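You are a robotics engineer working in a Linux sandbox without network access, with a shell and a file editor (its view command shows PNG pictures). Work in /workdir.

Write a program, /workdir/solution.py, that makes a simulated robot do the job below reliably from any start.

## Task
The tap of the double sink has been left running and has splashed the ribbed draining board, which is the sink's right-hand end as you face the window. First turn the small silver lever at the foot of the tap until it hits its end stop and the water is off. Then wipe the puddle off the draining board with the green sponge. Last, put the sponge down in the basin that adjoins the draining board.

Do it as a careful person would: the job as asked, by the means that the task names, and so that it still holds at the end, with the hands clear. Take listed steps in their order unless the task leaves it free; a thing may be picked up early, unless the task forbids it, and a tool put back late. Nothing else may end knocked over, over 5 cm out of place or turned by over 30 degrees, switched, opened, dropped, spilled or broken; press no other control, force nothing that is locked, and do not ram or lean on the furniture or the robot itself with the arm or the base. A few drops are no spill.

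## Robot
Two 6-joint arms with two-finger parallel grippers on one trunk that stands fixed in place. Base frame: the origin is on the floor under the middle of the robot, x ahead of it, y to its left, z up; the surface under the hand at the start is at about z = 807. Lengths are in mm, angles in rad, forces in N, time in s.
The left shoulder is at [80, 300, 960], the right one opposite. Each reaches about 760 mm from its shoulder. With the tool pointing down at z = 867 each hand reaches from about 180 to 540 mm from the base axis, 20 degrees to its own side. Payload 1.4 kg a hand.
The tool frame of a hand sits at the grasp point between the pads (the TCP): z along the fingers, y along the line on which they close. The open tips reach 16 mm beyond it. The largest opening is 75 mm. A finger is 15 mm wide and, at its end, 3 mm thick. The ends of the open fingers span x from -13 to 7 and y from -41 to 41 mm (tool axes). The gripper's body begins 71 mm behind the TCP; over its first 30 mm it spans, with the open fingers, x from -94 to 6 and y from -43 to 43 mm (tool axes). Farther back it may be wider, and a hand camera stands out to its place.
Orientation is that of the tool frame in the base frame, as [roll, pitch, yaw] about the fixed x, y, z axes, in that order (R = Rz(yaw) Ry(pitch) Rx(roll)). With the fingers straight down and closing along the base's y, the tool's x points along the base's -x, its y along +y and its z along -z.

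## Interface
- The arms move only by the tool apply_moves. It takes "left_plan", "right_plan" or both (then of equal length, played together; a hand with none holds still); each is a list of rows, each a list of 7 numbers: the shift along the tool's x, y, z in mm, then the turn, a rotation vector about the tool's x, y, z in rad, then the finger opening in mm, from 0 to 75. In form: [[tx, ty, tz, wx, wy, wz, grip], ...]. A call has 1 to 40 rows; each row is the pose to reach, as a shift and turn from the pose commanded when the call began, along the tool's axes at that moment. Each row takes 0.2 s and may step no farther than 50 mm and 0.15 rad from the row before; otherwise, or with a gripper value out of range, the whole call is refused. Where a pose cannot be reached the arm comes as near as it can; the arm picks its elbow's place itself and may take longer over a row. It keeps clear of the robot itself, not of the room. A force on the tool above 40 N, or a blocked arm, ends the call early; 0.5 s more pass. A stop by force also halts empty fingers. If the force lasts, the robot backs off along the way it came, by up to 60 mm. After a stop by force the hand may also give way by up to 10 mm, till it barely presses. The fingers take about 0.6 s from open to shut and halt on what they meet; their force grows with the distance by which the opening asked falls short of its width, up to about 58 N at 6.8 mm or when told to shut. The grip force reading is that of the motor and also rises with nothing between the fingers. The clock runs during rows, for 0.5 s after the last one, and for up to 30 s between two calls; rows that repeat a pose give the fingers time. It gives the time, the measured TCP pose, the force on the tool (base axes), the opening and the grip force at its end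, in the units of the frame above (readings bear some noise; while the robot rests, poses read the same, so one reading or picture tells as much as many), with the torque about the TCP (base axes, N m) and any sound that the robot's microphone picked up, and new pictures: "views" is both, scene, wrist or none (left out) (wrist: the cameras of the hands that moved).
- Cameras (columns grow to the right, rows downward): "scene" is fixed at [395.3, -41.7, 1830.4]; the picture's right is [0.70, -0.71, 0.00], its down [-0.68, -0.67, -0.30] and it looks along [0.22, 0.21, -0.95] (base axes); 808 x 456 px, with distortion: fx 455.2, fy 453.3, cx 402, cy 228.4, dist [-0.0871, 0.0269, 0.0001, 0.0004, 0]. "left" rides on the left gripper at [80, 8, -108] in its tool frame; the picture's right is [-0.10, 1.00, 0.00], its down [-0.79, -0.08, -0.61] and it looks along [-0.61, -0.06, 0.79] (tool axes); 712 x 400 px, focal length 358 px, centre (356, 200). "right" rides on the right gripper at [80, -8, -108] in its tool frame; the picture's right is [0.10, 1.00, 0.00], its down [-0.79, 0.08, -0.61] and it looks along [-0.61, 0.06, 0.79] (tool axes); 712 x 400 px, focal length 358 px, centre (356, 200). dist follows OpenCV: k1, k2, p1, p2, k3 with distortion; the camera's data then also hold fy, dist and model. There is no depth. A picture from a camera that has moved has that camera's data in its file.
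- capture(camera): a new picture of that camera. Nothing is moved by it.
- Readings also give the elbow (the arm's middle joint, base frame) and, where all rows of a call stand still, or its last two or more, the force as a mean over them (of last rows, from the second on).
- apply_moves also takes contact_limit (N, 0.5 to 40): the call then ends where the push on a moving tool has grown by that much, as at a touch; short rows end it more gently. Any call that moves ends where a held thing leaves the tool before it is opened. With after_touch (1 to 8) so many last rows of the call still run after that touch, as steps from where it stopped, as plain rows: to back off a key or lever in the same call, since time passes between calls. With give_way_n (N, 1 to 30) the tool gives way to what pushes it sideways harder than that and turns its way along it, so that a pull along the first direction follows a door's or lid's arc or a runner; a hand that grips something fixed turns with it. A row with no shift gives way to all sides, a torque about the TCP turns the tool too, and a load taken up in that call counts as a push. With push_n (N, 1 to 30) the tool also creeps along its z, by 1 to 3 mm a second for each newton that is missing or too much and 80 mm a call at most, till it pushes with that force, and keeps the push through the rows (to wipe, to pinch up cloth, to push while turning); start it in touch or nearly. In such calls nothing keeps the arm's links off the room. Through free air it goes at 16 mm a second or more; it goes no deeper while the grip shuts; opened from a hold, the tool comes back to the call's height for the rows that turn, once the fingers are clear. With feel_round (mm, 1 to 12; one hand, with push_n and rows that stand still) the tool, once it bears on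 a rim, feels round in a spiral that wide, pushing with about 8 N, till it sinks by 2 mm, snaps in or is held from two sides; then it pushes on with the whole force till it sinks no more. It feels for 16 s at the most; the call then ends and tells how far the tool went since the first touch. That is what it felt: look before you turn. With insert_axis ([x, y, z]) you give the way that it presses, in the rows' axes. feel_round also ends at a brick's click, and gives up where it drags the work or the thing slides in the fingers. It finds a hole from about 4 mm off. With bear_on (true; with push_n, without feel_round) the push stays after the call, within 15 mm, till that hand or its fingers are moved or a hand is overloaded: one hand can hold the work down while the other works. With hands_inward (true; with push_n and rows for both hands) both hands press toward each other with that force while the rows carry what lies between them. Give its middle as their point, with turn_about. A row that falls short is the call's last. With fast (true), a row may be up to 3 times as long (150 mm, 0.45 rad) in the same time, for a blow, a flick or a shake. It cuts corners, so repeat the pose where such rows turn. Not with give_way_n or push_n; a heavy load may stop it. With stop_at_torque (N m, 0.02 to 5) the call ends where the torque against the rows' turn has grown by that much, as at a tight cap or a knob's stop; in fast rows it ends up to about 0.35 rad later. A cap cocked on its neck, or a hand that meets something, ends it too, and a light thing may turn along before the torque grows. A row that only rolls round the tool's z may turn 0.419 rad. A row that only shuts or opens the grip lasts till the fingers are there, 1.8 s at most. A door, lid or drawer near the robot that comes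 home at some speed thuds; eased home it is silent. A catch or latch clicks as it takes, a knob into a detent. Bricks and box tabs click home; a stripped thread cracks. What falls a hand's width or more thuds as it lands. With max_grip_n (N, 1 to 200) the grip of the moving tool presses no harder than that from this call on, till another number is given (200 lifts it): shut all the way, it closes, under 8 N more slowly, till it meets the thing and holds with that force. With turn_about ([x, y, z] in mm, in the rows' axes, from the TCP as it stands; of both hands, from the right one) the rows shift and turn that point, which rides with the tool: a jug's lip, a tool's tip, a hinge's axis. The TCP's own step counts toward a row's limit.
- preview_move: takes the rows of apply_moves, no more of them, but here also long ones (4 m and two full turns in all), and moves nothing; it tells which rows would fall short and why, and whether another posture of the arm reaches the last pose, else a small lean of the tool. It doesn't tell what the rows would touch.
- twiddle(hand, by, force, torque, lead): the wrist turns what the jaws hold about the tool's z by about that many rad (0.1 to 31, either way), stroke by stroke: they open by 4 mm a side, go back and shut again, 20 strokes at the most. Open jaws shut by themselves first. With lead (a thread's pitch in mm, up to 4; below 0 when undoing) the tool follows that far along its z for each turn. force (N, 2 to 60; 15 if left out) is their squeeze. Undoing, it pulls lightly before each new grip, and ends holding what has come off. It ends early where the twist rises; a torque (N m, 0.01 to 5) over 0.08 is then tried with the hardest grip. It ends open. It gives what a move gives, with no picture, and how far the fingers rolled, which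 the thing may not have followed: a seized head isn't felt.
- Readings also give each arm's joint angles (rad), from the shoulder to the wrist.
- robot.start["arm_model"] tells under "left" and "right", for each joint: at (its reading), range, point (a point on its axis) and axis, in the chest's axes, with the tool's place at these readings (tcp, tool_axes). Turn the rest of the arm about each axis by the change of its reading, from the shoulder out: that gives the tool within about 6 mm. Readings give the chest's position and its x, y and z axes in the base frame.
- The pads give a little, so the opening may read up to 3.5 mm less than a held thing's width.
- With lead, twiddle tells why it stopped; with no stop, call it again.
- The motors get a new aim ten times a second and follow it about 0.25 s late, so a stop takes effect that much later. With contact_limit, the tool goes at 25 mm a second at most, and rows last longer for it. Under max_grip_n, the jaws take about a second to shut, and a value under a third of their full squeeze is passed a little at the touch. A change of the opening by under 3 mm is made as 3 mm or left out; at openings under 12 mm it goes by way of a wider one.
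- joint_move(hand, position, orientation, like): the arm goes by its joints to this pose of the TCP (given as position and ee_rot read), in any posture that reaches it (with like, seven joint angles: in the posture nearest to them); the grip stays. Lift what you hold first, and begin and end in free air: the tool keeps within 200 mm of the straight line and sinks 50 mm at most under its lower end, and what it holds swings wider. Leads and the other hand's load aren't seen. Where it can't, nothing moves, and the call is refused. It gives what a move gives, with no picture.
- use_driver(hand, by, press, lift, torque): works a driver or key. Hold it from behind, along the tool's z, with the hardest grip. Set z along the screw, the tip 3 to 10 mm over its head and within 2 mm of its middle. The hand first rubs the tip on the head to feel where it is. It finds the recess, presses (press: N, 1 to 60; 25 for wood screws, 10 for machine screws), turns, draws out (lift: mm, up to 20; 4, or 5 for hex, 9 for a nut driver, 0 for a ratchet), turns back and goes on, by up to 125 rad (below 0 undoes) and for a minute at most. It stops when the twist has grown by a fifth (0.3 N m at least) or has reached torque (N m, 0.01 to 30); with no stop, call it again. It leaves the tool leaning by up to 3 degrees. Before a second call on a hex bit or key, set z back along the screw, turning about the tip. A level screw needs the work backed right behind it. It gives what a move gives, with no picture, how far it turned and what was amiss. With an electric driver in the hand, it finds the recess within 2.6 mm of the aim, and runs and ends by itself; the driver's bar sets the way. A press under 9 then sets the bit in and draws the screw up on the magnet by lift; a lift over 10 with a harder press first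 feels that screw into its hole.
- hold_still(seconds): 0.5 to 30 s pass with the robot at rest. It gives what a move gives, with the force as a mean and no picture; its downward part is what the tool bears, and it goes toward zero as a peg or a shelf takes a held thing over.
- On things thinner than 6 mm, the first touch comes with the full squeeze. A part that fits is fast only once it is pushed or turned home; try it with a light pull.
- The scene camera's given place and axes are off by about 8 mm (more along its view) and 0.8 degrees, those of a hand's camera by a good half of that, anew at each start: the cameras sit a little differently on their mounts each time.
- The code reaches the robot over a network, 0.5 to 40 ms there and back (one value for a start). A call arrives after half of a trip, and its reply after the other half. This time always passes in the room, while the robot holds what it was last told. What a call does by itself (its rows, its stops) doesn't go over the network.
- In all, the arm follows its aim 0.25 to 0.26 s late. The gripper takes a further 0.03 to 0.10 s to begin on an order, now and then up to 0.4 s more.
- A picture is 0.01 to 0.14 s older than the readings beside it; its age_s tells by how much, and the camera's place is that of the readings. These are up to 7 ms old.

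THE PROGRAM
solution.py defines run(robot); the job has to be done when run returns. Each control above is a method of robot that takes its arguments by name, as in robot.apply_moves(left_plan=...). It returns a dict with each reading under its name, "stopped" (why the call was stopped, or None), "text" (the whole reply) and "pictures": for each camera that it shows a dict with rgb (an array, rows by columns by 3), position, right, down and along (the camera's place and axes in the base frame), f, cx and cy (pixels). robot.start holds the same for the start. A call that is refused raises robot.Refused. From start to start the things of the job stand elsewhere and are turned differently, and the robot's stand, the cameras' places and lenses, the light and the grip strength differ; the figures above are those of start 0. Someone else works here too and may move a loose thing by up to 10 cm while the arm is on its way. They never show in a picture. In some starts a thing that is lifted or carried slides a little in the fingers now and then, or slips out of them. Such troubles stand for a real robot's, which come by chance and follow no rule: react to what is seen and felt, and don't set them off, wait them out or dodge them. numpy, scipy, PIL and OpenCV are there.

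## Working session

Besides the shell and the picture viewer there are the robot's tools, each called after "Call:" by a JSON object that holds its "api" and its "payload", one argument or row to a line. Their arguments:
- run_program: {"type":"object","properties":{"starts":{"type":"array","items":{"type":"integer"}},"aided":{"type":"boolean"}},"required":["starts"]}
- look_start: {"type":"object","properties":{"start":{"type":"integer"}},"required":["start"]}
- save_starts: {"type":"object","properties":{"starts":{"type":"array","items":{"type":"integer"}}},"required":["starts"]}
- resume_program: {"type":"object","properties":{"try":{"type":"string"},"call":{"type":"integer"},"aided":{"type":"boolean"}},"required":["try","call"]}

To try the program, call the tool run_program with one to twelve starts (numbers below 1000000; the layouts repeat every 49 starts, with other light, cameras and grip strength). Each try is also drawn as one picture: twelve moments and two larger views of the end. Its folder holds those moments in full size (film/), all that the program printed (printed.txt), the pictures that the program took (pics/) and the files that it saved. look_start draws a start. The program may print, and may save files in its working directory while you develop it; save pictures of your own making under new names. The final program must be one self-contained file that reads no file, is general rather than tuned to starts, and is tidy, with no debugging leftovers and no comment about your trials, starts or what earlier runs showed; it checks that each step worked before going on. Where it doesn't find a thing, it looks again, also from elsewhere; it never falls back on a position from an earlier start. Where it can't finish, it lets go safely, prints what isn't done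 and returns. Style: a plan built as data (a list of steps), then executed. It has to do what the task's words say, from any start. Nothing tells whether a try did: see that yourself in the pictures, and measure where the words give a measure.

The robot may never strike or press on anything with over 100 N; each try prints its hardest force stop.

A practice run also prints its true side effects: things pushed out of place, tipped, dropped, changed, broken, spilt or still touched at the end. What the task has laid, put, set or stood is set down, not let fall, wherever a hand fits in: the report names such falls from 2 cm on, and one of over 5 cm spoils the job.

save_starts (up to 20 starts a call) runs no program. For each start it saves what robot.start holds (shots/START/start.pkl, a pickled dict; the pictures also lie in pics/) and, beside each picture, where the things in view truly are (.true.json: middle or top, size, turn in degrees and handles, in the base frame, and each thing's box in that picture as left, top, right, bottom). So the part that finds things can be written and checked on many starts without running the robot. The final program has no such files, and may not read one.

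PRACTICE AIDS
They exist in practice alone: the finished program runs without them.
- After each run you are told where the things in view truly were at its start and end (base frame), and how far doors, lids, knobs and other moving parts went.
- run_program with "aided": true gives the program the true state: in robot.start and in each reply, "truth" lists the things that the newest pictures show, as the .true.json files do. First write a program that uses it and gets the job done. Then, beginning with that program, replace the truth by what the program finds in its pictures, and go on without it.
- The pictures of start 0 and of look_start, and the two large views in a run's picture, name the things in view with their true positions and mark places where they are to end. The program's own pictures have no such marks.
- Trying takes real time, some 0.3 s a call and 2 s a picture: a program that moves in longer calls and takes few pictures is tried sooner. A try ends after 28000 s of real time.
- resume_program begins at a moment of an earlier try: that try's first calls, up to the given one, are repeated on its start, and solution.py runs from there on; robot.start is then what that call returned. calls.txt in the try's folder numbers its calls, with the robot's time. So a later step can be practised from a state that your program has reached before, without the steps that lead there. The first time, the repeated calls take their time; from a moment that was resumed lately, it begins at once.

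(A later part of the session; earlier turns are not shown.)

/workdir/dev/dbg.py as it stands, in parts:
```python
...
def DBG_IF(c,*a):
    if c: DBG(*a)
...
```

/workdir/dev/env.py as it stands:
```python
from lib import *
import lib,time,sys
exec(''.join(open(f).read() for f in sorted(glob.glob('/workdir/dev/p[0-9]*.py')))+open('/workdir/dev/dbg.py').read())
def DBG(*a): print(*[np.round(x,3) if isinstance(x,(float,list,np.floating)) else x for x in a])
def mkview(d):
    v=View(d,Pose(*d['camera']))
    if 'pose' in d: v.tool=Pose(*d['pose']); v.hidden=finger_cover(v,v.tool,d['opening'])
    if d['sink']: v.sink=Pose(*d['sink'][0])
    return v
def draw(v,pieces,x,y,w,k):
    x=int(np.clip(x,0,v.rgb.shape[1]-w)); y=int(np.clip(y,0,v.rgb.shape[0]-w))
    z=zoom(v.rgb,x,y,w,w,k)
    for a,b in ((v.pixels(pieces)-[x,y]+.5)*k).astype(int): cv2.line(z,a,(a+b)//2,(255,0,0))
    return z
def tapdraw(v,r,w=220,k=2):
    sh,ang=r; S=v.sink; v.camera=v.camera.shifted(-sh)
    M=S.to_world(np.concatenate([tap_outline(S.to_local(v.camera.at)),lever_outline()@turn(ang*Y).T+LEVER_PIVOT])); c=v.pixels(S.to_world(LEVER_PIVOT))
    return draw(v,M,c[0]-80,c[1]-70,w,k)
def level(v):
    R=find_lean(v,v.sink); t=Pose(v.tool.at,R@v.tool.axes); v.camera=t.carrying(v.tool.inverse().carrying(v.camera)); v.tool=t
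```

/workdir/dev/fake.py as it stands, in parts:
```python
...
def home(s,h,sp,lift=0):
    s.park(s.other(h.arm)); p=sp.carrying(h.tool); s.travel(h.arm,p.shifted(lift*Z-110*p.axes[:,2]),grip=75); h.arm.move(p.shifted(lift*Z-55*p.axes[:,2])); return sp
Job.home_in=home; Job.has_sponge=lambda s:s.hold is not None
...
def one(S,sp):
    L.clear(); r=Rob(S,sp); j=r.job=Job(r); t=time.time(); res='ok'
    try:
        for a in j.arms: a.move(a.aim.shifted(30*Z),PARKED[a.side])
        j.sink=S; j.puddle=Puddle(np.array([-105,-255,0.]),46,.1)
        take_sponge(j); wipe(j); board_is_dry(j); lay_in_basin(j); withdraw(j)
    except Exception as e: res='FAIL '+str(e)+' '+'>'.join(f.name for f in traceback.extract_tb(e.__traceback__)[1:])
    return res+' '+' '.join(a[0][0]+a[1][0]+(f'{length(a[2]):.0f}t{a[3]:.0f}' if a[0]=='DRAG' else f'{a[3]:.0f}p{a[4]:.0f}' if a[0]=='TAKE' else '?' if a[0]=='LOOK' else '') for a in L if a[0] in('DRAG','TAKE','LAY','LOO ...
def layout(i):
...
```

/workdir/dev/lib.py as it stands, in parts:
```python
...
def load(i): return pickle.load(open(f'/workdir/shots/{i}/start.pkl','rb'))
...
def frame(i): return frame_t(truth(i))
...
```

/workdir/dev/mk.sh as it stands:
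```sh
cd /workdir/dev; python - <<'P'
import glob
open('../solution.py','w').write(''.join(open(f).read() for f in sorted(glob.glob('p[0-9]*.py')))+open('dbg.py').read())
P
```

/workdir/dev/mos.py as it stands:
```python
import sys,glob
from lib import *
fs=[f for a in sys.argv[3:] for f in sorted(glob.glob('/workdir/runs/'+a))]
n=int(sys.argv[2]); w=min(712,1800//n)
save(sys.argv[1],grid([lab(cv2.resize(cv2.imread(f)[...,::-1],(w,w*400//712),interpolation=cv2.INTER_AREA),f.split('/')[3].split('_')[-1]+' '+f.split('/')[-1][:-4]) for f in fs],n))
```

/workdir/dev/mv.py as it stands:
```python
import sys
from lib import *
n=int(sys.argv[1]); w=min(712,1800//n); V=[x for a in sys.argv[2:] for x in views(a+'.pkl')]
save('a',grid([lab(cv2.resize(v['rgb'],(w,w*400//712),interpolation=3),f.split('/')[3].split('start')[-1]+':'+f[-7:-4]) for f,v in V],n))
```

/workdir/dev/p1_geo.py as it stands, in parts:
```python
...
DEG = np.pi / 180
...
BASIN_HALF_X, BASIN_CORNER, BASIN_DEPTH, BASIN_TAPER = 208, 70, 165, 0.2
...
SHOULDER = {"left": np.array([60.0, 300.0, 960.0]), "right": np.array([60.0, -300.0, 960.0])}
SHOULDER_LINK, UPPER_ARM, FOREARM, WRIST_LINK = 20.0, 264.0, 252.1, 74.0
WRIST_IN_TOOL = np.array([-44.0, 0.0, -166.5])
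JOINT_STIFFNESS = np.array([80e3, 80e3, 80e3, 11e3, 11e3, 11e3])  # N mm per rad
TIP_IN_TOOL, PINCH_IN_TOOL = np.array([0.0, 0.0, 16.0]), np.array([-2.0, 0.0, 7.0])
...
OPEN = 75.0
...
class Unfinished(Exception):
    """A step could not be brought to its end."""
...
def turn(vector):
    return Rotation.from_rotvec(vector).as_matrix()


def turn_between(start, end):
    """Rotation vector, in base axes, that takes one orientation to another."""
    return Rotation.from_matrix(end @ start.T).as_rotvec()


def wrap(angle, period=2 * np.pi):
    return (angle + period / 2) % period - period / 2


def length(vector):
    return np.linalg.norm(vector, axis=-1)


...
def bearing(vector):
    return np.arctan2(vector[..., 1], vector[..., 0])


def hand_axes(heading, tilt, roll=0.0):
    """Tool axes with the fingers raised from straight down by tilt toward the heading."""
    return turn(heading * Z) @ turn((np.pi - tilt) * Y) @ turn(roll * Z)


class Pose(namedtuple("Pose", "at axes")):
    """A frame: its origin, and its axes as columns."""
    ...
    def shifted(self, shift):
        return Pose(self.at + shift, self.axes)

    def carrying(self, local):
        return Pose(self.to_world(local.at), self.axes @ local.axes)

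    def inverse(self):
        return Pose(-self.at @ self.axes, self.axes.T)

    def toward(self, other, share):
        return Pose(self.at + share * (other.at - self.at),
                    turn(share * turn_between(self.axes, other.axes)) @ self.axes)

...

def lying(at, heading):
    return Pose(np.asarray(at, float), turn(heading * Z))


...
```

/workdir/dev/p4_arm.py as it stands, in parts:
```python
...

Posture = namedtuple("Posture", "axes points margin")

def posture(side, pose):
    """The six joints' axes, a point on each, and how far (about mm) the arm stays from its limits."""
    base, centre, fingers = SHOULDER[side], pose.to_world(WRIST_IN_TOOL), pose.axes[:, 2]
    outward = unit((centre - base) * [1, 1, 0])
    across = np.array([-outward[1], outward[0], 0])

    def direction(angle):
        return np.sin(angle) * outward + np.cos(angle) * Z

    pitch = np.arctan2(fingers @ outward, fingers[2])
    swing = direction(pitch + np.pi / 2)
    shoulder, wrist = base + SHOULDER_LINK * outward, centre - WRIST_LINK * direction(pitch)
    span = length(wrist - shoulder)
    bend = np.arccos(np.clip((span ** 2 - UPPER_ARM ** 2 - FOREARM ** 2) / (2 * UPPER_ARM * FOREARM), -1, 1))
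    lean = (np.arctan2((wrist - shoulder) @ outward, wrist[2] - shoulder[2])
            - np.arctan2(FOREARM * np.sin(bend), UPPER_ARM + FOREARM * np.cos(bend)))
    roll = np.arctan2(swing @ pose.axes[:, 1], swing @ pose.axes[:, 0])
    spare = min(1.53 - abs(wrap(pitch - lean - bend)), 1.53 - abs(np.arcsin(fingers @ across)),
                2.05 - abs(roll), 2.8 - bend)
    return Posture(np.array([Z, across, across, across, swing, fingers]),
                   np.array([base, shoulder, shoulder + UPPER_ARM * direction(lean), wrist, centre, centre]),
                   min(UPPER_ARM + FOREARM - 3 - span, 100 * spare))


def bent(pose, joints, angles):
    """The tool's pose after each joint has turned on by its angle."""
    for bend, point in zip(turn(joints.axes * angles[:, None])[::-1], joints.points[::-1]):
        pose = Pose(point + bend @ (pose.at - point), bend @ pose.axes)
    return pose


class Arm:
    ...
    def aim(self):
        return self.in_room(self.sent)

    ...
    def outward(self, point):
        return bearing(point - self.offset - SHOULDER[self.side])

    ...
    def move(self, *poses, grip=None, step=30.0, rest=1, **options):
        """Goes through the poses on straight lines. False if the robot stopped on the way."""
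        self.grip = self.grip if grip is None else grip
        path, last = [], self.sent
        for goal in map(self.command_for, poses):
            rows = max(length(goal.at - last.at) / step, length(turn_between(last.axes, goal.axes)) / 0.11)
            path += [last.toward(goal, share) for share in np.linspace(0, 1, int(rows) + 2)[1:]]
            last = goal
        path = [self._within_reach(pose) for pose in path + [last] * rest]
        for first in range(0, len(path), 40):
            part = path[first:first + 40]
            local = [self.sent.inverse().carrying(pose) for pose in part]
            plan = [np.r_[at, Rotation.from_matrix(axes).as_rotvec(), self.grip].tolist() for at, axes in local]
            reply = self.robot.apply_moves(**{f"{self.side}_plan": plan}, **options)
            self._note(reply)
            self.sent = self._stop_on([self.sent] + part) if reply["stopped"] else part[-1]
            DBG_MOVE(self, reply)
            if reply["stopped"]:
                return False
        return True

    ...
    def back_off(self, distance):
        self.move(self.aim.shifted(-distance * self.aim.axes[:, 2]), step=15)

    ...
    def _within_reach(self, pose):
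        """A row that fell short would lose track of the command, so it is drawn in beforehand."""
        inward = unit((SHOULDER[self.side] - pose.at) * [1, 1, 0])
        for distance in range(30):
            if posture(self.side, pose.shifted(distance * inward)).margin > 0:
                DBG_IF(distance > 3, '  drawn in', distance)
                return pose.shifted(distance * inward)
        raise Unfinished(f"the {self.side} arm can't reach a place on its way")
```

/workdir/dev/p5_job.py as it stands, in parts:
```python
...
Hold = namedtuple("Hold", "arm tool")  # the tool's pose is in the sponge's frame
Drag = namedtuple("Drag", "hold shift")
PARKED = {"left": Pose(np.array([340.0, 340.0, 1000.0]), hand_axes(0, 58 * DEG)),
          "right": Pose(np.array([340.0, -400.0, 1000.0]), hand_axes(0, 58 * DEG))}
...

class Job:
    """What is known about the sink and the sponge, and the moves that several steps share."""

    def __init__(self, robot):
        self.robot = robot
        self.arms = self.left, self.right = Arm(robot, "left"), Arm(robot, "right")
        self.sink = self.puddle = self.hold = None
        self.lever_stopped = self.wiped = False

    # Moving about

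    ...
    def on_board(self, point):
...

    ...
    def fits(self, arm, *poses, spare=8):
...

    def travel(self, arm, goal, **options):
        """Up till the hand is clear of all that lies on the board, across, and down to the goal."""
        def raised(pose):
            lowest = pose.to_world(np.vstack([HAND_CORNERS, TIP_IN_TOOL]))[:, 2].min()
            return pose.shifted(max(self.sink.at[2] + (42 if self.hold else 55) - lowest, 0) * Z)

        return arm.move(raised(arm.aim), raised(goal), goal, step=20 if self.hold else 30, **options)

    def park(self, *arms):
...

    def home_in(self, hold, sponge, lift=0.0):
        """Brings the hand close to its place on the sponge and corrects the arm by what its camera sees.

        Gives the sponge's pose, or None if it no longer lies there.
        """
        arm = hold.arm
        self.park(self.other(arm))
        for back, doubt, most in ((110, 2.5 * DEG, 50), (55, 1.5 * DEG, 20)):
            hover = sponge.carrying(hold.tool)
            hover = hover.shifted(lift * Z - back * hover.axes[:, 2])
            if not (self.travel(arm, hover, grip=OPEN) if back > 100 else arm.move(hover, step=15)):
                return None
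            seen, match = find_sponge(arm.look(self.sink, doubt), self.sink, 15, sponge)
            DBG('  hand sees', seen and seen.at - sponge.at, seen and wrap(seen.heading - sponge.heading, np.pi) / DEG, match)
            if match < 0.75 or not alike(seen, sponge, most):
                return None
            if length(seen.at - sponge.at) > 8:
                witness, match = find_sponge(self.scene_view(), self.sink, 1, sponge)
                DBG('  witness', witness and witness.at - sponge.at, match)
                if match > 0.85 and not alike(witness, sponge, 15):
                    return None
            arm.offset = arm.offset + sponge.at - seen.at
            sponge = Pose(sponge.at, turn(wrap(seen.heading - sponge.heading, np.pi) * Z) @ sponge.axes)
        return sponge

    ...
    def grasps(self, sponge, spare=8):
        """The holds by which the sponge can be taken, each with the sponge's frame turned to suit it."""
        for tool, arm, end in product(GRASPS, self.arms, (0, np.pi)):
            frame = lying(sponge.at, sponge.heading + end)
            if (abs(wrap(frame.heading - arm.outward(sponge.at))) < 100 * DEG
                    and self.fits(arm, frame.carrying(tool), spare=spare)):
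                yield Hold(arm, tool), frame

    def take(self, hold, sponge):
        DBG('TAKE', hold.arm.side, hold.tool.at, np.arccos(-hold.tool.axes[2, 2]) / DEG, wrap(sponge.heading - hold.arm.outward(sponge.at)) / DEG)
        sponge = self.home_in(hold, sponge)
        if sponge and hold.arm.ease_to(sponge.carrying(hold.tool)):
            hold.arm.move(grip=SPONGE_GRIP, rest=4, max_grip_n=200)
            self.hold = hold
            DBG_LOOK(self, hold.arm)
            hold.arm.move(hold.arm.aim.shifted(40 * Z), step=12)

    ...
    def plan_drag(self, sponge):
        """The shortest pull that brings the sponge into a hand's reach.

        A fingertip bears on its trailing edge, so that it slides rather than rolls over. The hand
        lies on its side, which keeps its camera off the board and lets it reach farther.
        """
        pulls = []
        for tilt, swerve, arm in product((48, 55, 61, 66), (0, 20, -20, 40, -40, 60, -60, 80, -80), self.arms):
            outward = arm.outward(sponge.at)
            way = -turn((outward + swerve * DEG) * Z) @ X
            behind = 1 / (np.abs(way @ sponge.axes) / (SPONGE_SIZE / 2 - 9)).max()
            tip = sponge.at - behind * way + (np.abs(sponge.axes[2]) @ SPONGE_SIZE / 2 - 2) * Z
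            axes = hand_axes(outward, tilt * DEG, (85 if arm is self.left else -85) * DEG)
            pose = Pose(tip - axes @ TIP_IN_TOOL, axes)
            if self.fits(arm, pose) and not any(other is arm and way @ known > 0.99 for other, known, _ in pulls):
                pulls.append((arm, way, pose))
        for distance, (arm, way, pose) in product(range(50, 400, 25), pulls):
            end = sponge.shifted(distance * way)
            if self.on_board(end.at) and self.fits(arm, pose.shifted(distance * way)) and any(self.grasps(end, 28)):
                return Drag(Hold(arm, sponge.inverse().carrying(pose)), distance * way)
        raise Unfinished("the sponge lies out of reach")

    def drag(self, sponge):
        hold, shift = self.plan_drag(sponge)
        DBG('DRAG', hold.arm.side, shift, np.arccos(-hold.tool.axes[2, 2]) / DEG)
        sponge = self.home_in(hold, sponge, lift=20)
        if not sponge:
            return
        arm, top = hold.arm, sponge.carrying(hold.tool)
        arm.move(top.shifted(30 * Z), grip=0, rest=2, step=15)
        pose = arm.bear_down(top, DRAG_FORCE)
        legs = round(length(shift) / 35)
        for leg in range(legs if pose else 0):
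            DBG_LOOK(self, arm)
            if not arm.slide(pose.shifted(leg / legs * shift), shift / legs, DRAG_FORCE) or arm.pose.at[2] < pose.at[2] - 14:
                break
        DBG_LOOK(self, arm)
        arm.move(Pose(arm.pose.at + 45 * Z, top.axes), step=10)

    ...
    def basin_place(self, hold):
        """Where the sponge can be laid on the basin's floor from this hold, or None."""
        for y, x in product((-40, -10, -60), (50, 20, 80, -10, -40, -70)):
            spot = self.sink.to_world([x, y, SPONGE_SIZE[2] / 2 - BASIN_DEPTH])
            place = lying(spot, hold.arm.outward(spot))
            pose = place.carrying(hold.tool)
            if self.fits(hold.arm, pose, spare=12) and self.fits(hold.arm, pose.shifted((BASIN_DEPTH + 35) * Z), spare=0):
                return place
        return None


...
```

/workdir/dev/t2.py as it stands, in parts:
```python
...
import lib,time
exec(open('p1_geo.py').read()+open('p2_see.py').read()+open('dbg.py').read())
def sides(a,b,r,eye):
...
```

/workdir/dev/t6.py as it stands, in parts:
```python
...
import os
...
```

```bash
cd /workdir/dev && cat > ed.py <<'E'
def sub(f,*pairs):
    s=open('/workdir/dev/'+f).read()
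    for a,b in zip(pairs[::2],pairs[1::2]):
        if isinstance(a,tuple):
            i=s.index(a[0]); j=s.index(a[1],i) if a[1] else len(s); s=s[:i]+b+s[j:]
        else:
            assert s.count(a)==1,(s.count(a),a); s=s.replace(a,b)
    open('/workdir/dev/'+f,'w').write(s)
E
python - <<'E'
from ed import sub
sub('p1_geo.py',"JOINT_STIFFNESS =","JOINT_RANGES = np.array([(-2.5, 2.5), (-1.5, 2.0), (0.22, 2.8), (-1.53, 1.53), (-1.53, 1.53), (-2.05, 2.05)])\nJOINT_STIFFNESS =")
sub('p4_arm.py','"axes points margin"','"angles axes points margin"',
'''"""The six joints' axes, a point on each, and how far (about mm) the arm stays from its limits."""''','''"""The six joints' angles and axes, a point on each, and how far (about mm) the arm is from its limits."""''',
("    roll = np.arctan2(swing","def bent"),'''    roll = -np.arctan2(swing @ pose.axes[:, 1], swing @ pose.axes[:, 0])
    angles = np.array([bearing(outward), lean, bend, wrap(pitch - lean - bend), -np.arcsin(fingers @ across), roll])
    spare = np.r_[JOINT_RANGES[:, 1] - angles, np.delete(angles - JOINT_RANGES[:, 0], 2)].min()
    return Posture(angles, np.array([Z, across, across, across, swing, fingers]),
                   np.array([base, shoulder, shoulder + UPPER_ARM * direction(lean), wrist, centre, centre]),
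                   min(UPPER_ARM + FOREARM - 3 - span, 200 * spare))


''',
('''        """A row that fell short''',None),'''        """A row that fell short would lose track of the command, so the joints' ranges are kept beforehand."""
        wanted = posture(self.side, pose)
        if wanted.margin > 0:
            return pose
        now = posture(self.side, self.sent)
        DBG_IF(wanted.margin < -10, '  drawn in', -round(wanted.margin))
        return bent(self.sent, now, np.clip(wanted.angles, *JOINT_RANGES.T) - now.angles)


''')
sub('p5_job.py',
'''        for back, doubt, most in ((110, 2.5 * DEG, 50), (55, 1.5 * DEG, 20)):
            hover = sponge.carrying(hold.tool)
            hover = hover.shifted(lift * Z - back * hover.axes[:, 2])
            if not (self.travel(arm, hover, grip=OPEN) if back > 100 else arm.move(hover, step=15)):
                return None
''','''        self.travel(arm, above(sponge.carrying(hold.tool), HOVER_HEIGHTS[0]), grip=OPEN)
        for height, doubt, most in zip(HOVER_HEIGHTS, (2.5 * DEG, 1.5 * DEG), (50, 20)):
            if not arm.move(above(sponge.carrying(hold.tool), height), step=15):
                return None
''',"def home_in(self, hold, sponge, lift=0.0):","def home_in(self, hold, sponge):","self.home_in(hold, sponge, lift=20)","self.home_in(hold, sponge)",
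'''

class Job:''','''HOVER_HEIGHTS = (65, 38)


def above(pose, height):
    """The pose drawn back along the fingers till it is so much higher."""
    return pose.shifted(height / pose.axes[2, 2] * pose.axes[:, 2])


class Job:''',
'''            if (abs(wrap(frame.heading - arm.outward(sponge.at))) < 100 * DEG
                    and self.fits(arm, frame.carrying(tool), spare=spare)):
''','''            pose = frame.carrying(tool)
            if (abs(wrap(frame.heading - arm.outward(sponge.at))) < 100 * DEG and self.fits(arm, pose, spare=spare)
                    and self.fits(arm, *(above(pose, height) for height in HOVER_HEIGHTS), spare=spare - 20)):
''',
"product((48, 55, 61, 66),","product((48, 55, 61, 66, 69),",
"if self.fits(arm, pose) and not any(","if self.fits(arm, pose, spare=4) and not any(",
('''        for distance, (arm, way, pose) in product(range(50''','    def drag('),'''        best, best_gain = None, 15
        for distance, (arm, way, pose) in product(range(50, 400, 25), pulls):
            end = sponge.shifted(distance * way)
            if self.on_board(end.at) and self.fits(arm, pose.shifted(distance * way)):
                drag = Drag(Hold(arm, sponge.inverse().carrying(pose)), distance * way)
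                if any(self.grasps(end, 28)):
                    return drag
                if -drag.shift[0] > best_gain:
                    best, best_gain = drag, -drag.shift[0]
        if not best:
            raise Unfinished("the sponge lies out of reach")
        return best

''',
'''        self.hold = None
        arm.back_off(60)''','''        self.hold = None
        arm.move(arm.aim.shifted(50 * Z), step=12)''',
"if self.fits(hold.arm, pose, spare=12) and self.fits(hold.arm, pose.shifted((BASIN_DEPTH + 35) * Z), spare=0):","if self.fits(hold.arm, pose, spare=12) and self.fits(hold.arm, *(pose.shifted(z * Z) for z in range(30, 220, 30)), spare=-5):")
sub('fake.py',"p.shifted(lift*Z-110*p.axes[:,2])","above(p,65)","p.shifted(lift*Z-55*p.axes[:,2])","above(p,38)","'LAY','LOOK'))","'LAY'))")
E
python - <<'E'
import sys; sys.path.insert(0,'/workdir/dev')
from env import *
a=PARKED['left']; b=Pose(np.array([500,100,900.]),hand_axes(.8,.6,.3)); ja,jb=posture('left',a),posture('left',b)
c=bent(a,ja,jb.angles-ja.angles); print(c.at,abs(c.axes-b.axes).max(),ja.margin,jb.margin,posture('right',PARKED['right']).margin)
print([j['range'] for j in load(0)['arm_model']['left']['joints']] if 'joints' in load(0)['arm_model']['left'] else load(0)['arm_model']['left'].keys(), posture('left',Pose(np.array([397.1,302.3,884.8]),hand_axes(0,0))).angles.round(2).tolist())
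E
time python fake.py
```

```text
[500. 100. 900.] 6.106226635438361e-16 109.64678835576561 22.86914732560468 122.20310706507655
dict_keys(['at', 'range', 'point', 'axis', 'slides', 'tcp', 'tool_axes']) [0.01, 0.47, 1.39, 1.29, 0.0, 0.01]
0 ok Dr50t48 Tl44p19 Ll 0s | 1 FAIL step withdraw>park>travel>move>apply_moves Tr38p-42 Lr 0s | 2 FAIL step wipe>travel>move>apply_moves Tr44p-35 0s | 3 ok Tl30p-29 Ll 0s | 4 FAIL step lay_in_basin>lay>lay>travel>move>apply_moves Dr75t48 Tr38p49 Lr Tl38p22 Ll 1s | 5 ok Dr75t48 Tl44p-14 Ll 0s | 6 ok Tr30p34 Lr 0s | 7 FAIL step lay_in_basin>lay>lay>travel>move>apply_moves Tr44p43 Lr Tl38p22 Ll 0s | 8 ok Dr150t48 Tr30p82 Lr Tl44p-6 Ll 1s | 9 ok Tr44p-39 Lr Tl44p18 Ll 1s | 10 ok Tr44p39 Lr Tl44p-4 Ll 1s | 11 ok Dl175t66 Tr44p43 Lr Tl38p18 Ll 0s | 12 FAIL step lay_in_basin>lay>lay>travel>move>apply_moves Dr50t48 Tr38p34 Lr Tl38p21 Ll 1s | 13 ok Dl50t48 Tl38p-17 Ll 0s | 14 ok Dr150t48 Tr30p-71 Lr 0s | 15 ok Tr44p0 Lr 0s | 16 ok Dl50t48 Tl44p-36 Ll 0s | 17 ok Dr100t48 Tr38p-51 Lr Tl44p19 Ll 1s | 18 ok Dr125t48 Tr38p-60 Lr Tl44p19 Ll 1s | 19 ok Dr125t48 Tr38p50 Lr Tl44p16 Ll 1s | 20 ok Tl44p-13 Ll 0s | 21 ok Dr100t55 Tr44p-35 Lr Tl38p21 Ll 1s | 22 ok Dr50t48 Tr38p-14 Lr Tl44p-8 Ll 1s UNCLEAR [('left', -50, 50, 100), ('left', 0, 0, 100)] | 23 ok Dr75t48 Tr38p63 Lr Tl44p-6 Ll 1s | 24 ok Dr125t48 Tl44p-27 Ll 0s | 25 ok Dr50t48 Tr38p67 Lr 0s | 26 ok Dr200t61 Tr38p-58 Lr Tl38p21 Ll 2s UNCLEAR [('left', -50, 50, 100)] | 27 FAIL step lay_in_basin>lay>lay>travel>move>apply_moves Tr44p-28 Lr Tl38p23 Ll 1s | 28 ok Tl44p31 Ll 0s | 29 ok Tr30p26 Lr Tl38p21 Ll 2s UNCLEAR [('left', -50, 50, 100), ('left', 0, 0, 100)] | 30 ok Dr75t48 Tr44p-52 Lr 0s | 31 ok Dr75t48 Tl44p-13 Ll 0s | 32 ok Tr30p-38 Lr Tl44p-7 Ll 1s | 33 ok Tr38p-46 Lr Tl44p18 Ll 1s | 34 ok Dr175t61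 Tr38p60 Lr Tl44p17 Ll 1s | 35 ok Tr30p6 Lr Tl44p16 Ll 1s | 36 ok Tr30p-24 Lr Tl44p17 Ll 1s | 37 FAIL step wipe>travel>move>apply_moves Dr75t48 Tr38p42 0s | 38 ok Tr30p-32 Lr Tl44p18 Ll 1s | 39 ok Tl44p24 Ll 0s | 40 ok Dr75t48 Tr38p-61 Lr Tl44p19 Ll 1s | 41 ok Dr150t48 Tl44p-19 Ll 0s | 42 ok Dr50t48 Tr38p59 Lr Tl44p19 Ll 1s | 43 ok Tr30p-35 Lr Tl44p20 Ll 1s | 44 ok Dl50t55 Tl44p1 Ll 0s | 45 ok Tr38p-5 Lr 0s | 46 ok Dr125t48 Tr30p85 Lr Tr38p0 Lr 1s | 47 ok Dr125t48 Tr18p90 Lr Tr30p0 Lr 0s | 48 ok Dr200t48 Tr30p68 Lr Tl44p18 Ll 2s | 50 ok Dr100t48 Tr38p-36 Lr Tl38p19 Ll 1s | 51 ok Tr44p-40 Lr Tl44p22 Ll 0s | 52 ok Tr38p-74 Lr 0s | 60 FAIL step wipe>travel>move>apply_moves Dr50t48 Tr30p54 0s in41 | 63 ok Dl100t48 Tl38p-39 Ll 0s | 65 FAIL step take_sponge>fetch>take>move>apply_moves Tl44p-40 0s | 68 FAIL step wipe>travel>move>apply_moves Tr38p60 0s in29 | 72 FAIL step withdraw>park>travel>move>apply_moves Dr50t48 Tr30p69 Lr 0s | 75 ok Dl100t55 Tl44p-14 Ll 0s | 77 ok Tr30p-22 Lr Tl44p-4 Ll 1s | 78 FAIL step withdraw>park>travel>move>apply_moves Tr38p26 Lr 0s | 79 FAIL step withdraw>park>travel>move>apply_moves Dr50t48 Tr38p-58 Lr 0s
real	0m34.487s
user	0m34.550s
sys	0m0.044s
```

```bash
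cd /workdir/dev && python - <<'E'
from ed import sub
sub('p1_geo.py',"(0.22, 2.8)","(0.0, 2.8)","WRIST_IN_TOOL =","LONGEST_SPAN = UPPER_ARM + FOREARM - 3\nWRIST_IN_TOOL =",
'''def lying(''','''def in_steps(start, goals, shift, angle):
    """Poses from the start through the goals that differ by no more than this shift and angle."""
    path = []
    for goal in goals:
        count = max(length(goal.at - start.at) / shift, length(turn_between(start.axes, goal.axes)) / angle)
        path += [start.toward(goal, share) for share in np.linspace(0, 1, int(count) + 2)[1:]]
        start = goal
    return path


def lying(''')
sub('p4_arm.py',"bend = np.arccos(np.clip((span ** 2 - UPPER_ARM ** 2 - FOREARM ** 2) / (2 * UPPER_ARM * FOREARM), -1, 1))",
"bend = np.arccos((np.clip(span, 20, LONGEST_SPAN) ** 2 - UPPER_ARM ** 2 - FOREARM ** 2) / (2 * UPPER_ARM * FOREARM))",
"np.r_[JOINT_RANGES[:, 1] - angles, np.delete(angles - JOINT_RANGES[:, 0], 2)].min()","np.minimum(JOINT_RANGES[:, 1] - angles, angles - JOINT_RANGES[:, 0]).min()",
"UPPER_ARM + FOREARM - 3 - span","LONGEST_SPAN - span",
("        path, last = [], self.sent","        for first in range"),'''        straight = in_steps(self.sent, map(self.command_for, poses), step, 0.11)
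        path = in_steps(self.sent, map(self._within_reach, straight), 45, 0.14)
        path += (path[-1:] or [self.sent]) * rest
''')
sub('p5_job.py','''        return arm.move(raised(arm.aim), raised(goal), goal, step=20 if self.hold else 30, **options)
''','''        way, shoulder = [raised(arm.aim), raised(goal)], SHOULDER[arm.side] + arm.offset
        if not self.hold:  # swinging round with the arm drawn in keeps it away from the spout
            near, far = sorted(way, key=lambda pose: length((pose.at - shoulder)[:2]))
            swing = turn((arm.outward(far.at) - arm.outward(near.at)) * Z)
            way.insert(1, Pose(shoulder + swing @ (near.at - shoulder), swing @ near.axes))
        return arm.move(*way, goal, step=20 if self.hold else 30, **options)
''')
E
python fake.py | tr '|' '\n' | grep -e FAIL -e UNCL -e ' in[0-9]'; python t6.py | tr '|' '\n' | awk '{print}' | grep -v 'q0.9'; bash mk.sh
```

```text
 68 ok Tr38p60 Lr 0s in11 
 52 [6. 2.] -7 q0.75 s12 
```

Call:
{"api": "run_program", "payload": {
  "starts": [11,0,26,47],
  "aided": true
}}

```text
start 11: the program ran to its end; ended at 102 s after 78 calls; force stops 0; side effects: sponge was laid on the spill, not wiped over it; picture: runs/010_start11/film.png
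truly, at the start (base frame, mm): tap lever middle [826.0, 407.0, 900.0], turned to 50.0 degrees (shut 0.0, open 50.0); sponge middle [747.0, 28.0, 857.0]; right sink top [578.0, 308.0, 676.0], turned -179.0 degrees; swivel spout middle [756.0, 441.0, 1091.0], turned to 0.0 degrees (shut -50.0, open 30.0); soap bar middle [840.0, 294.0, 853.0], turned -174.0 degrees; soap dish middle [840.0, 294.0, 849.0], turned -179.0 degrees
truly, at the end (base frame, mm): tap lever middle [819.0, 407.0, 886.0], turned to 0.0 degrees (shut 0.0, open 50.0); sponge middle [747.0, 28.0, 857.0]; right sink top [578.0, 308.0, 676.0], turned -179.0 degrees; swivel spout middle [756.0, 441.0, 1091.0], turned to -0.0 degrees (shut -50.0, open 30.0)
truly, parts that move: tap lever turns from 0 (shut) to 50 (open) degrees: 50 at the start, -0 to 50 on the way, 0 at the end; swivel spout turns from -50 (shut) to 30 (open) degrees: 0 at the start, 0 to 0 on the way, -0 at the end
Could not turn the tap off: its check kept failing.
Not done: turn the tap off, find the puddle, take the sponge, wipe the draining board, put the sponge in the basin, take the hands away

start 0: the program ran to its end; ended at 106 s after 78 calls; force stops 0; side effects: tap spout was changed; sponge was laid on the spill, not wiped over it; picture: runs/010_start0/film.png
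truly, at the start (base frame, mm): tap lever middle [792.0, 312.0, 897.0], turned to 50.0 degrees (shut 0.0, open 50.0); sponge middle [653.0, -34.0, 853.0]; right sink top [546.0, 208.0, 672.0], turned -178.0 degrees; swivel spout middle [721.0, 345.0, 1087.0], turned to 0.0 degrees (shut -50.0, open 30.0); soap bar middle [808.0, 200.0, 850.0], turned -173.0 degrees; soap dish middle [808.0, 200.0, 845.0], turned -178.0 degrees
truly, at the end (base frame, mm): tap lever middle [785.0, 312.0, 882.0], turned to -0.0 degrees (shut 0.0, open 50.0); sponge middle [653.0, -34.0, 853.0]; right sink top [546.0, 208.0, 672.0], turned -178.0 degrees; swivel spout middle [727.0, 328.0, 1087.0], turned to 11.8 degrees (shut -50.0, open 30.0)
truly, parts that move: tap lever turns from 0 (shut) to 50 (open) degrees: 50 at the start, -0 to 50 on the way, -0 at the end; swivel spout turns from -50 (shut) to 30 (open) degrees: 0 at the start, 0 to 12.1 on the way, 11.8 at the end
Could not turn the tap off: its check kept failing.
Not done: turn the tap off, find the puddle, take the sponge, wipe the draining board, put the sponge in the basin, take the hands away

start 26: the program ran to its end; ended at 109 s after 77 calls; force stops 0; side effects: sponge was laid on the spill, not wiped over it; picture: runs/010_start26/film.png
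truly, at the start (base frame, mm): tap lever middle [819.0, 262.0, 895.0], turned to 50.0 degrees (shut 0.0, open 50.0); sponge middle [748.0, -67.0, 852.0]; right sink top [578.0, 148.0, 670.0], turned -176.0 degrees; swivel spout middle [747.0, 292.0, 1086.0], turned to 0.0 degrees (shut -50.0, open 30.0)
truly, at the end (base frame, mm): tap lever middle [812.0, 262.0, 880.0], turned to -0.0 degrees (shut 0.0, open 50.0); sponge middle [748.0, -67.0, 852.0]; right sink top [578.0, 148.0, 670.0], turned -176.0 degrees; swivel spout middle [747.0, 292.0, 1086.0], turned to -0.0 degrees (shut -50.0, open 30.0)
truly, parts that move: tap lever turns from 0 (shut) to 50 (open) degrees: 50 at the start, -0 to 50 on the way, -0 at the end; swivel spout turns from -50 (shut) to 30 (open) degrees: 0 at the start, 0 to 0 on the way, -0 at the end
Could not turn the tap off: its check kept failing.
Not done: turn the tap off, find the puddle, take the sponge, wipe the draining board, put the sponge in the basin, take the hands away

start 47: the program ran to its end; ended at 112 s after 76 calls; force stops 0; side effects: sponge was laid on the spill, not wiped over it; picture: runs/010_start47/film.png
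truly, at the start (base frame, mm): tap lever middle [791.0, 161.0, 900.0], turned to 50.0 degrees (shut 0.0, open 50.0); sponge middle [556.0, -181.0, 856.0]; right sink top [544.0, 60.0, 675.0], turned -178.0 degrees; swivel spout middle [721.0, 195.0, 1090.0], turned to 0.0 degrees (shut -50.0, open 30.0)
truly, at the end (base frame, mm): tap lever middle [784.0, 161.0, 885.0], turned to -0.0 degrees (shut 0.0, open 50.0); sponge middle [556.0, -181.0, 856.0]; right sink top [544.0, 60.0, 675.0], turned -178.0 degrees; swivel spout middle [721.0, 193.0, 1090.0], turned to 1.4 degrees (shut -50.0, open 30.0)
truly, parts that move: tap lever turns from 0 (shut) to 50 (open) degrees: 50 at the start, -0 to 50 on the way, -0 at the end; swivel spout turns from -50 (shut) to 30 (open) degrees: 0 at the start, 0 to 3.9 on the way, 1.4 at the end
Could not turn the tap off: its check kept failing.
Not done: turn the tap off, find the puddle, take the sponge, wipe the draining board, put the sponge in the basin, take the hands away
```

```bash
cd /workdir && grep -v -e view -e '^lean' -e '^mount' -e slack runs/010_start0/log.txt | grep -v 'g 0 ' | cut -c1-110 | head -64; for s in 11 26 47; do grep -e stream -e '^lever' -e ^tap runs/010_start$s/log.txt | cut -c1-42 | tr '\n' ';' | cut -c1-800; echo; done; cd dev; python mos.py a 4 '010_start0/film/0[0-7]*' '010_start47/film/0[0-3]*'
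```

```text
STEP find the sink
sink [554.5 184.5 847.    0. ] [0.31, 0.31, 0.31, 0.17, 0.31, 0.21]
  [7s] l at [338.8 340.2 999.4] lag [-1.2  0.2 -0.6] F [ 1.8 -0.5  2.9] g 75 74.9 0.0 m110 
  TRUE tap lever 50.0
  TRUE sponge ([653.0, -34.0, 853.0], -14, 869.0, [60, 90])
  [10s] r at [ 339.2 -401.4 1001.9] lag [-0.8 -1.4  1.9] F [ 2.9 -1.   0.9] g 75 74.9 0.1 m122 
STEP turn the tap off
  [13s] l at [462.5 181.3 962.7] lag [-2.1  0.4  0.8] F [-2.9  3.  -0.9] g 75 74.9 0.0 m181 
  [14s] l at [572.  182.3 951.1] lag [-2.6 -3.   4.3] F [-5.8  2.5 -1.9] g 50 50.2 0.1 m133 
tap [-24.4  22.4  -5.7] [48.8  0.2 -0.2  0.2] [0.39, 0.39, 0.26, 0.25] 0.389
  [17s] l at [679.8 243.7 950.9] lag [-2.6 -0.9  3.9] F [-5.4  0.7 -0.1] g 50 50.2 0.1 m111 
tap [-3.1  0.1 -2. ] [51.4  0.1  0.2 -0.2] [0.4, 0.34, 0.4, 0.3] 0.4
  [20s] l at [708.8 266.1 965.7] lag [-2.7 -2.2  1.1] F [-6.3  0.9  0.7] g 42 42.2 0.0 m108 
  [21s] l at [729.6 273.2 966.1] lag [-1.2 -2.3  5.8] F [-8.8  0.4  0.3] g 42 42.2 0.0 m91 
  [22s] l at [742.8 281.5 956.5] lag [-2.2 -1.9  5.1] F [-7.3  0.2  0.2] g 42 42.2 0.0 m80 
  [23s] l at [753.5 284.4 956.8] lag [-1.2 -2.5  7. ] F [-6.5  0.   1. ] g 42 42.2 0.1 m71 
lever 3.0 47.668
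lever 4.3 46.054
lever 5.6 44.774
lever 6.9 42.403
lever 8.2 38.383
lever 8.2 35.755
lever 9.5 30.619
lever 9.5 26.939
lever 9.5 21.346
lever 9.5 17.703
lever 9.5 0.76
lever 9.5 -12.127
lever 9.5 -12.127
lever 10.8 -12.549
lever 12.1 -13.513
  TRUE tap lever -0.0
  [43s] l at [720.9 280.7 879.7] lag [ 1.1 -0.3  7.6] F [-7.6  0.8  1.5] g 42 42.2 0.1 m109 
  [44s] l at [680.6 267.4 875.7] lag [ 1.9  1.9 -8.4] F [ 5.7 -1.3 -2.8] g 42 42.2 0.1 m146 
  [45s] l at [662.3 238.7 914. ] lag [  0.1  -0.1 -13.1] F [ 0.3  0.7 -2.1] g 50 50.2 0.0 m131 
tap [-1.5 -4.5  2.2] [66.8 -0.3  0.1 -0.2] [0.29, 0.35, 0.26, 0.33] 0.352
  [49s] l at [468.2 179.6 963.5] lag [ 3.5 -1.1  1.6] F [ 3.  -1.5  0.1] g 50 50.2 0.1 m152 
  [52s] l at [350.6 313.9 986.7] lag [-0.7 -2.4 -2. ] F [-1.  -1.2  0.1] g 75 74.9 0.0 m110 
stream 90 -0.009 12.0
STEP turn the tap off
  [54s] l at [463.  182.5 960.9] lag [-1.5  1.7 -1.1] F [-3.1  2.1 -0.3] g 75 74.9 0.0 m152 
  [56s] l at [573.8 183.3 949.9] lag [-0.8 -2.   3.1] F [-4.4  1.  -0.1] g 50 50.9 0.0 m166 
tap [ 4.6  4.3 -0.8] [ 9.2  0.1 -0.   0.1] [0.3, 0.3, 0.21, 0.29] 0.3
  [59s] l at [678.5 243.8 947.8] lag [-3.8 -0.8  0.7] F [-5.3  1.4  0.5] g 50 50.9 0.1 m111 
tap [ 8.2 18.9 26. ] [67.4  0.  -0.1  0.2] [0.25, 0.3, 0.25, 0.19] 0.298
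  [62s] l at [708.7 266.2 967.5] lag [-2.9 -1.9  2.8] F [-6.3 -0.8 -0.1] g 42 42.2 0.1 m92 
  [64s] l at [728.6 273.5 968.1] lag [-2.2 -1.8  6.7] F [-5.6 -0.4 -0.8] g 42 42.2 0.0 m76 
  [65s] l at [742.2 277.3 958.1] lag [-3.8 -5.6  7. ] F [-13.8   0.2   0.4] g 42 42.2 0.1 m64  the left forear
  [66s] l at [749.9 255.  956.9] lag [ -6.2 -35.7   8.6] F [-21.6  -3.5  -1.2] g 42 42.2 0.2 m55  the left for
  [71s] l at [750.3 246.1 958.2] lag [-0.6 -6.8  1.1] F [ 2.4 -1.6  1. ] g 42 41.8 0.1 m59  the left forearm l
  [73s] l at [710.4 238.7 958.1] lag [ 1.4  0.5 -8.8] F [ 7.3 -0.7 -0.9] g 42 41.8 0.0 m94  the left forearm l
  [74s] l at [665.2 238.8 920.2] lag [ 2.8  0.3 -7.1] F [ 6.  -0.9 -1.5] g 50 49.8 0.1 m117 
tap [ 4.1  4.  -6.5] [71.2 -0.1 -0.2  0. ] [0.22, 0.28, 0.23, 0.29] 0.288
  [77s] l at [467.6 182.1 961.5] lag [ 3.   1.7 -0.9] F [ 3.2 -0.4  0.2] g 50 49.8 0.0 m164 
  [80s] l at [335.7 286.  969. ] lag [ 0.9 -2.7 -2.1] F [-1.4 -1.4 -1.2] g 75 74.9 0.2 m111 
stream 90 -0.015 13.5
STEP turn the tap off
  [82s] l at [463.8 181.9 961.4] lag [-0.8  1.5 -0.9] F [-3.2  2.3 -0.7] g 75 74.9 0.1 m164 
  [84s] l at [572.9 179.8 951.1] lag [-1.9 -5.4  3.9] F [-4.5  1.2 -0.1] g 50 49.8 0.1 m154 
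tap [ 28.2  -5.4 -30.2] [12.4 -0.6 -0.1  0.1] [0.32, 0.31, 0.32, 0.21] 0.323
  [87s] l at [680.  241.6 954.3] lag [-2.5 -3.   7.1] F [-6.7  1.1  0.8] g 50 49.8 0.1 m78 
tap [ 8.2 12.3 30.2] [64.9 -0.1  0.2 -0. ] [0.26, 0.21, 0.27, 0.24] 0.274
  [90s] l at [704.7 254.4 963. ] lag [ -6.5 -13.7  -2.1] F [-14.5  -1.5  -0.4] g 42 41.8 0.1 m56  the left for
  [91s] l at [719.9 226.2 972.8] lag [  5.9 -42.3   8.7] F [ 3.  -2.   0.7] g 42 41.8 0.0 m54 stopped in row 3
tap [  3.3 -21.5 -18.2] [49.2  0.1 -0.2 -0;tap [-6.4  3.8 -1.3] [49.4  0.2  0.2 -0. ];lever 3.0 47.386;lever 4.3 45.719;lever 5.6 43.435;lever 6.9 40.236;lever 6.9 37.476;lever 8.2 32.375;lever 8.2 28.955;lever 8.2 23.129;lever 8.2 11.174;lever 8.2 -10.081;lever 8.2 -10.438;lever 9.5 -10.869;lever 10.8 -11.636;tap [-21.5   0.2   6.8] [63.6  0.1  0.1  0;stream 90 -0.029 -13.5;tap [37.  -0.8 -9.5] [11.9 -0.2  0.2  0.3];tap [-15.2   0.9   2.4] [15.   0.   0.1 -0;tap [-16.5   3.7   8.8] [65.7  0.2 -0.   0;stream 90 -0.029 -13.5;tap [ 33.2  -4.9 -11.9] [12.3 -0.1  0.2  0;tap [-13.6   2.7   4.1] [14.4  0.4  0.1 -0;tap [-23.4  -0.3   5.5] [64.1 -0.1  0.   0;stream 90 -0.029 -13.5;

tap [ 15.2  -9.4 -11.9] [49.8  0.  -0.   0;tap [-6.2  0.1  1. ] [50.2  0.3 -0.  -0.3];lever 3.0 47.69;lever 4.3 46.247;lever 5.6 44.997;lever 6.9 44.266;lever 8.2 42.445;lever 9.5 37.092;lever 9.5 31.814;lever 9.5 18.872;lever 9.5 -9.135;lever 9.5 -10.456;lever 10.8 -10.77;lever 12.1 -11.372;tap [ 2.1 -1.7  1.1] [69.  -0.1  0.3  0.1];stream 90 -0.031 -12.0;tap [14.3  6.8 -4.2] [11.9  0.   0.2  0.3];tap [-11.6  -3.3   1.1] [15.1  0.2  0.2 -0;tap [ 4.8 -0.8  3.6] [67.9 -0.4 -0.1  0.2];stream 90 -0.029 -12.0;tap [ 5.1  4.2 -5.6] [11.8 -0.1  0.2  0.2];tap [-10.6  -3.6   3. ] [20.2  0.1 -0.  -0;tap [ 0.9 -0.6  0.8] [67.9 -0.3  0.3  0. ];stream 90 -0.028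 -12.0;

tap [20.3 -4.8  0.9] [49.  -0.1 -0.  -0.1];tap [ 0.2 -0.3 -3.8] [52.3 -0.3 -0.2 -0.2];lever 3.0 47.706;lever 4.3 46.409;lever 5.6 45.49;lever 6.9 44.007;lever 8.2 42.925;lever 9.5 39.251;lever 9.5 36.683;lever 10.8 32.649;lever 10.8 30.08;lever 12.1 -8.751;tap [ 0.4 -2.1  2.5] [68.1 -0.1  0.1  0.2];stream 90 -0.012 12.0;tap [ 8.8  4.3 -2.3] [12.5 -0.2  0.1  0. ];tap [-5.7 -0.6 -0.9] [17.5 -0.1  0.   0.2];tap [-5.5 -4.1  3.3] [66.4 -0.2  0.   0. ];stream 90 -0.012 12.0;tap [ 7.9  6.  -3. ] [12.5 -0.3  0.2  0.3];tap [-6.2  7.3 36.4] [63.7 -0.1  0.1 -0.2];tap [-21.3  -8.7   0. ] [65.  -0.1  0.2 -0;stream 90 -0.011 12.0;
```

View /workdir/v/a.png

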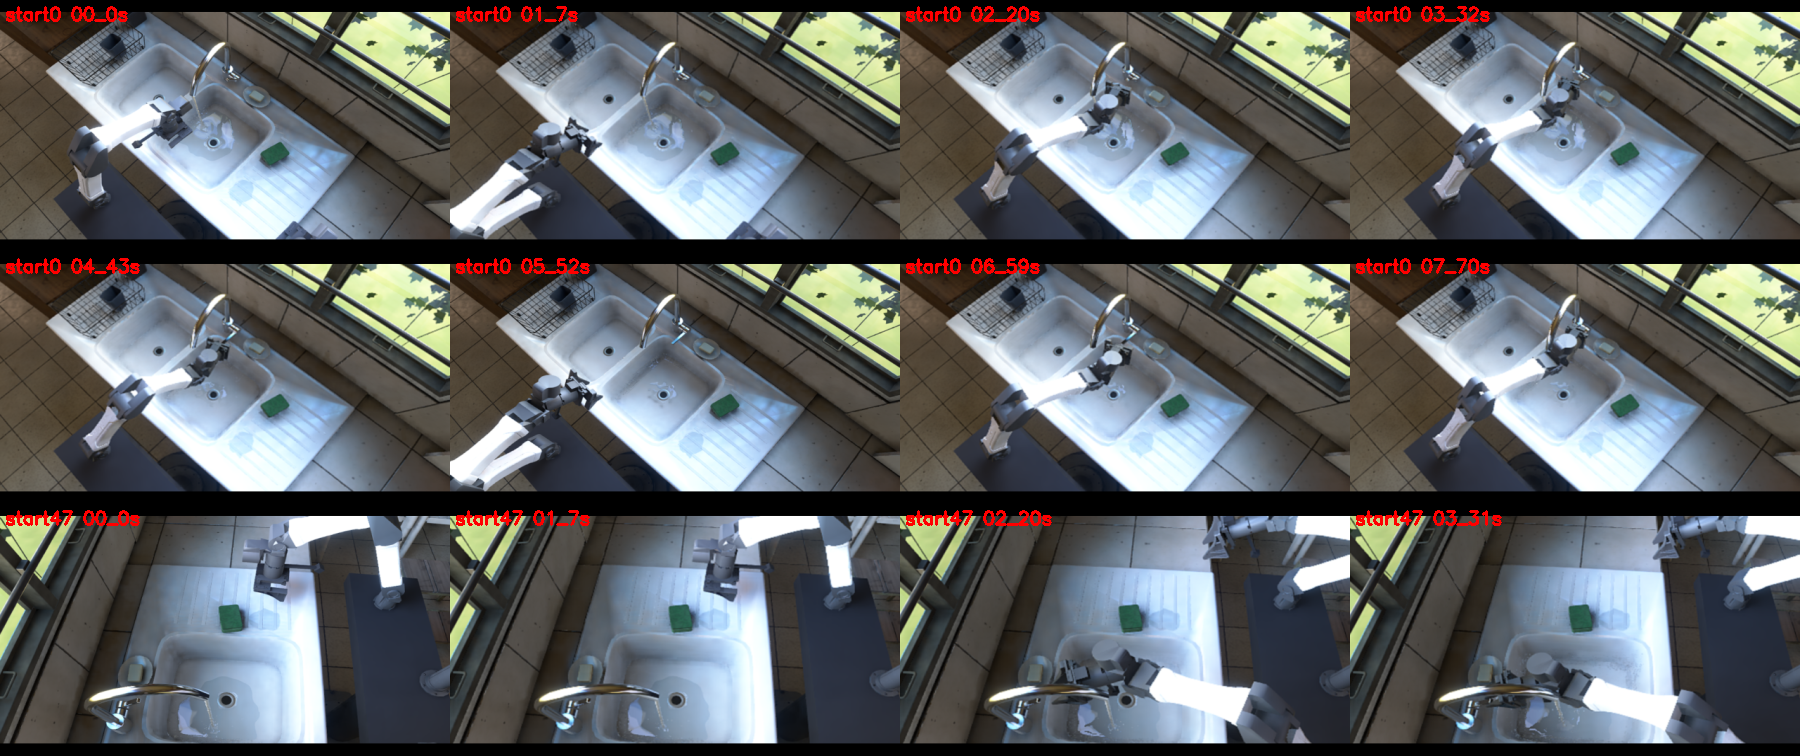

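```bash
cd /workdir && grep -A6 'lever 10.8 30' runs/010_start47/log.txt | cut -c1-260; grep forear runs/010_start0/log.txt | head -1 | cut -c90-400; cd dev; python mv.py 4 '010_start47/view00[3-6]' '010_start0/view00[5-6]' '010_start26/view00[5-6]' '009_start23/view00[459]' '009_start23/view011'
```

```text
lever 10.8 30.08
  [36s] l at [692.4 158.6 871.6] lag [ 37.3 -15.2  74.2] F [ 2.4 -1.   6.3] g 0 18.1 15.4 m45 
lever 12.1 -8.751
  [37s] l at [654.3 175.1 788. ] lag [-0.   0.8  0.4] F [ 1.2 -0.8 -1.1] g 0 0.3 0.1 m48 stopped in row 1 (left hand): the held thing left the tool; the commanded pose is now the 
  TRUE tap lever -0.0
  view 6 left
  [38s] l at [654.4 175.8 787.9] lag [ 0.1  0.7 -0.1] F [ 1.6 -1.5 -0.3] g 0 0.3 0.1 m48 
 m64  the left forearm leant on something, up to 12 N
```

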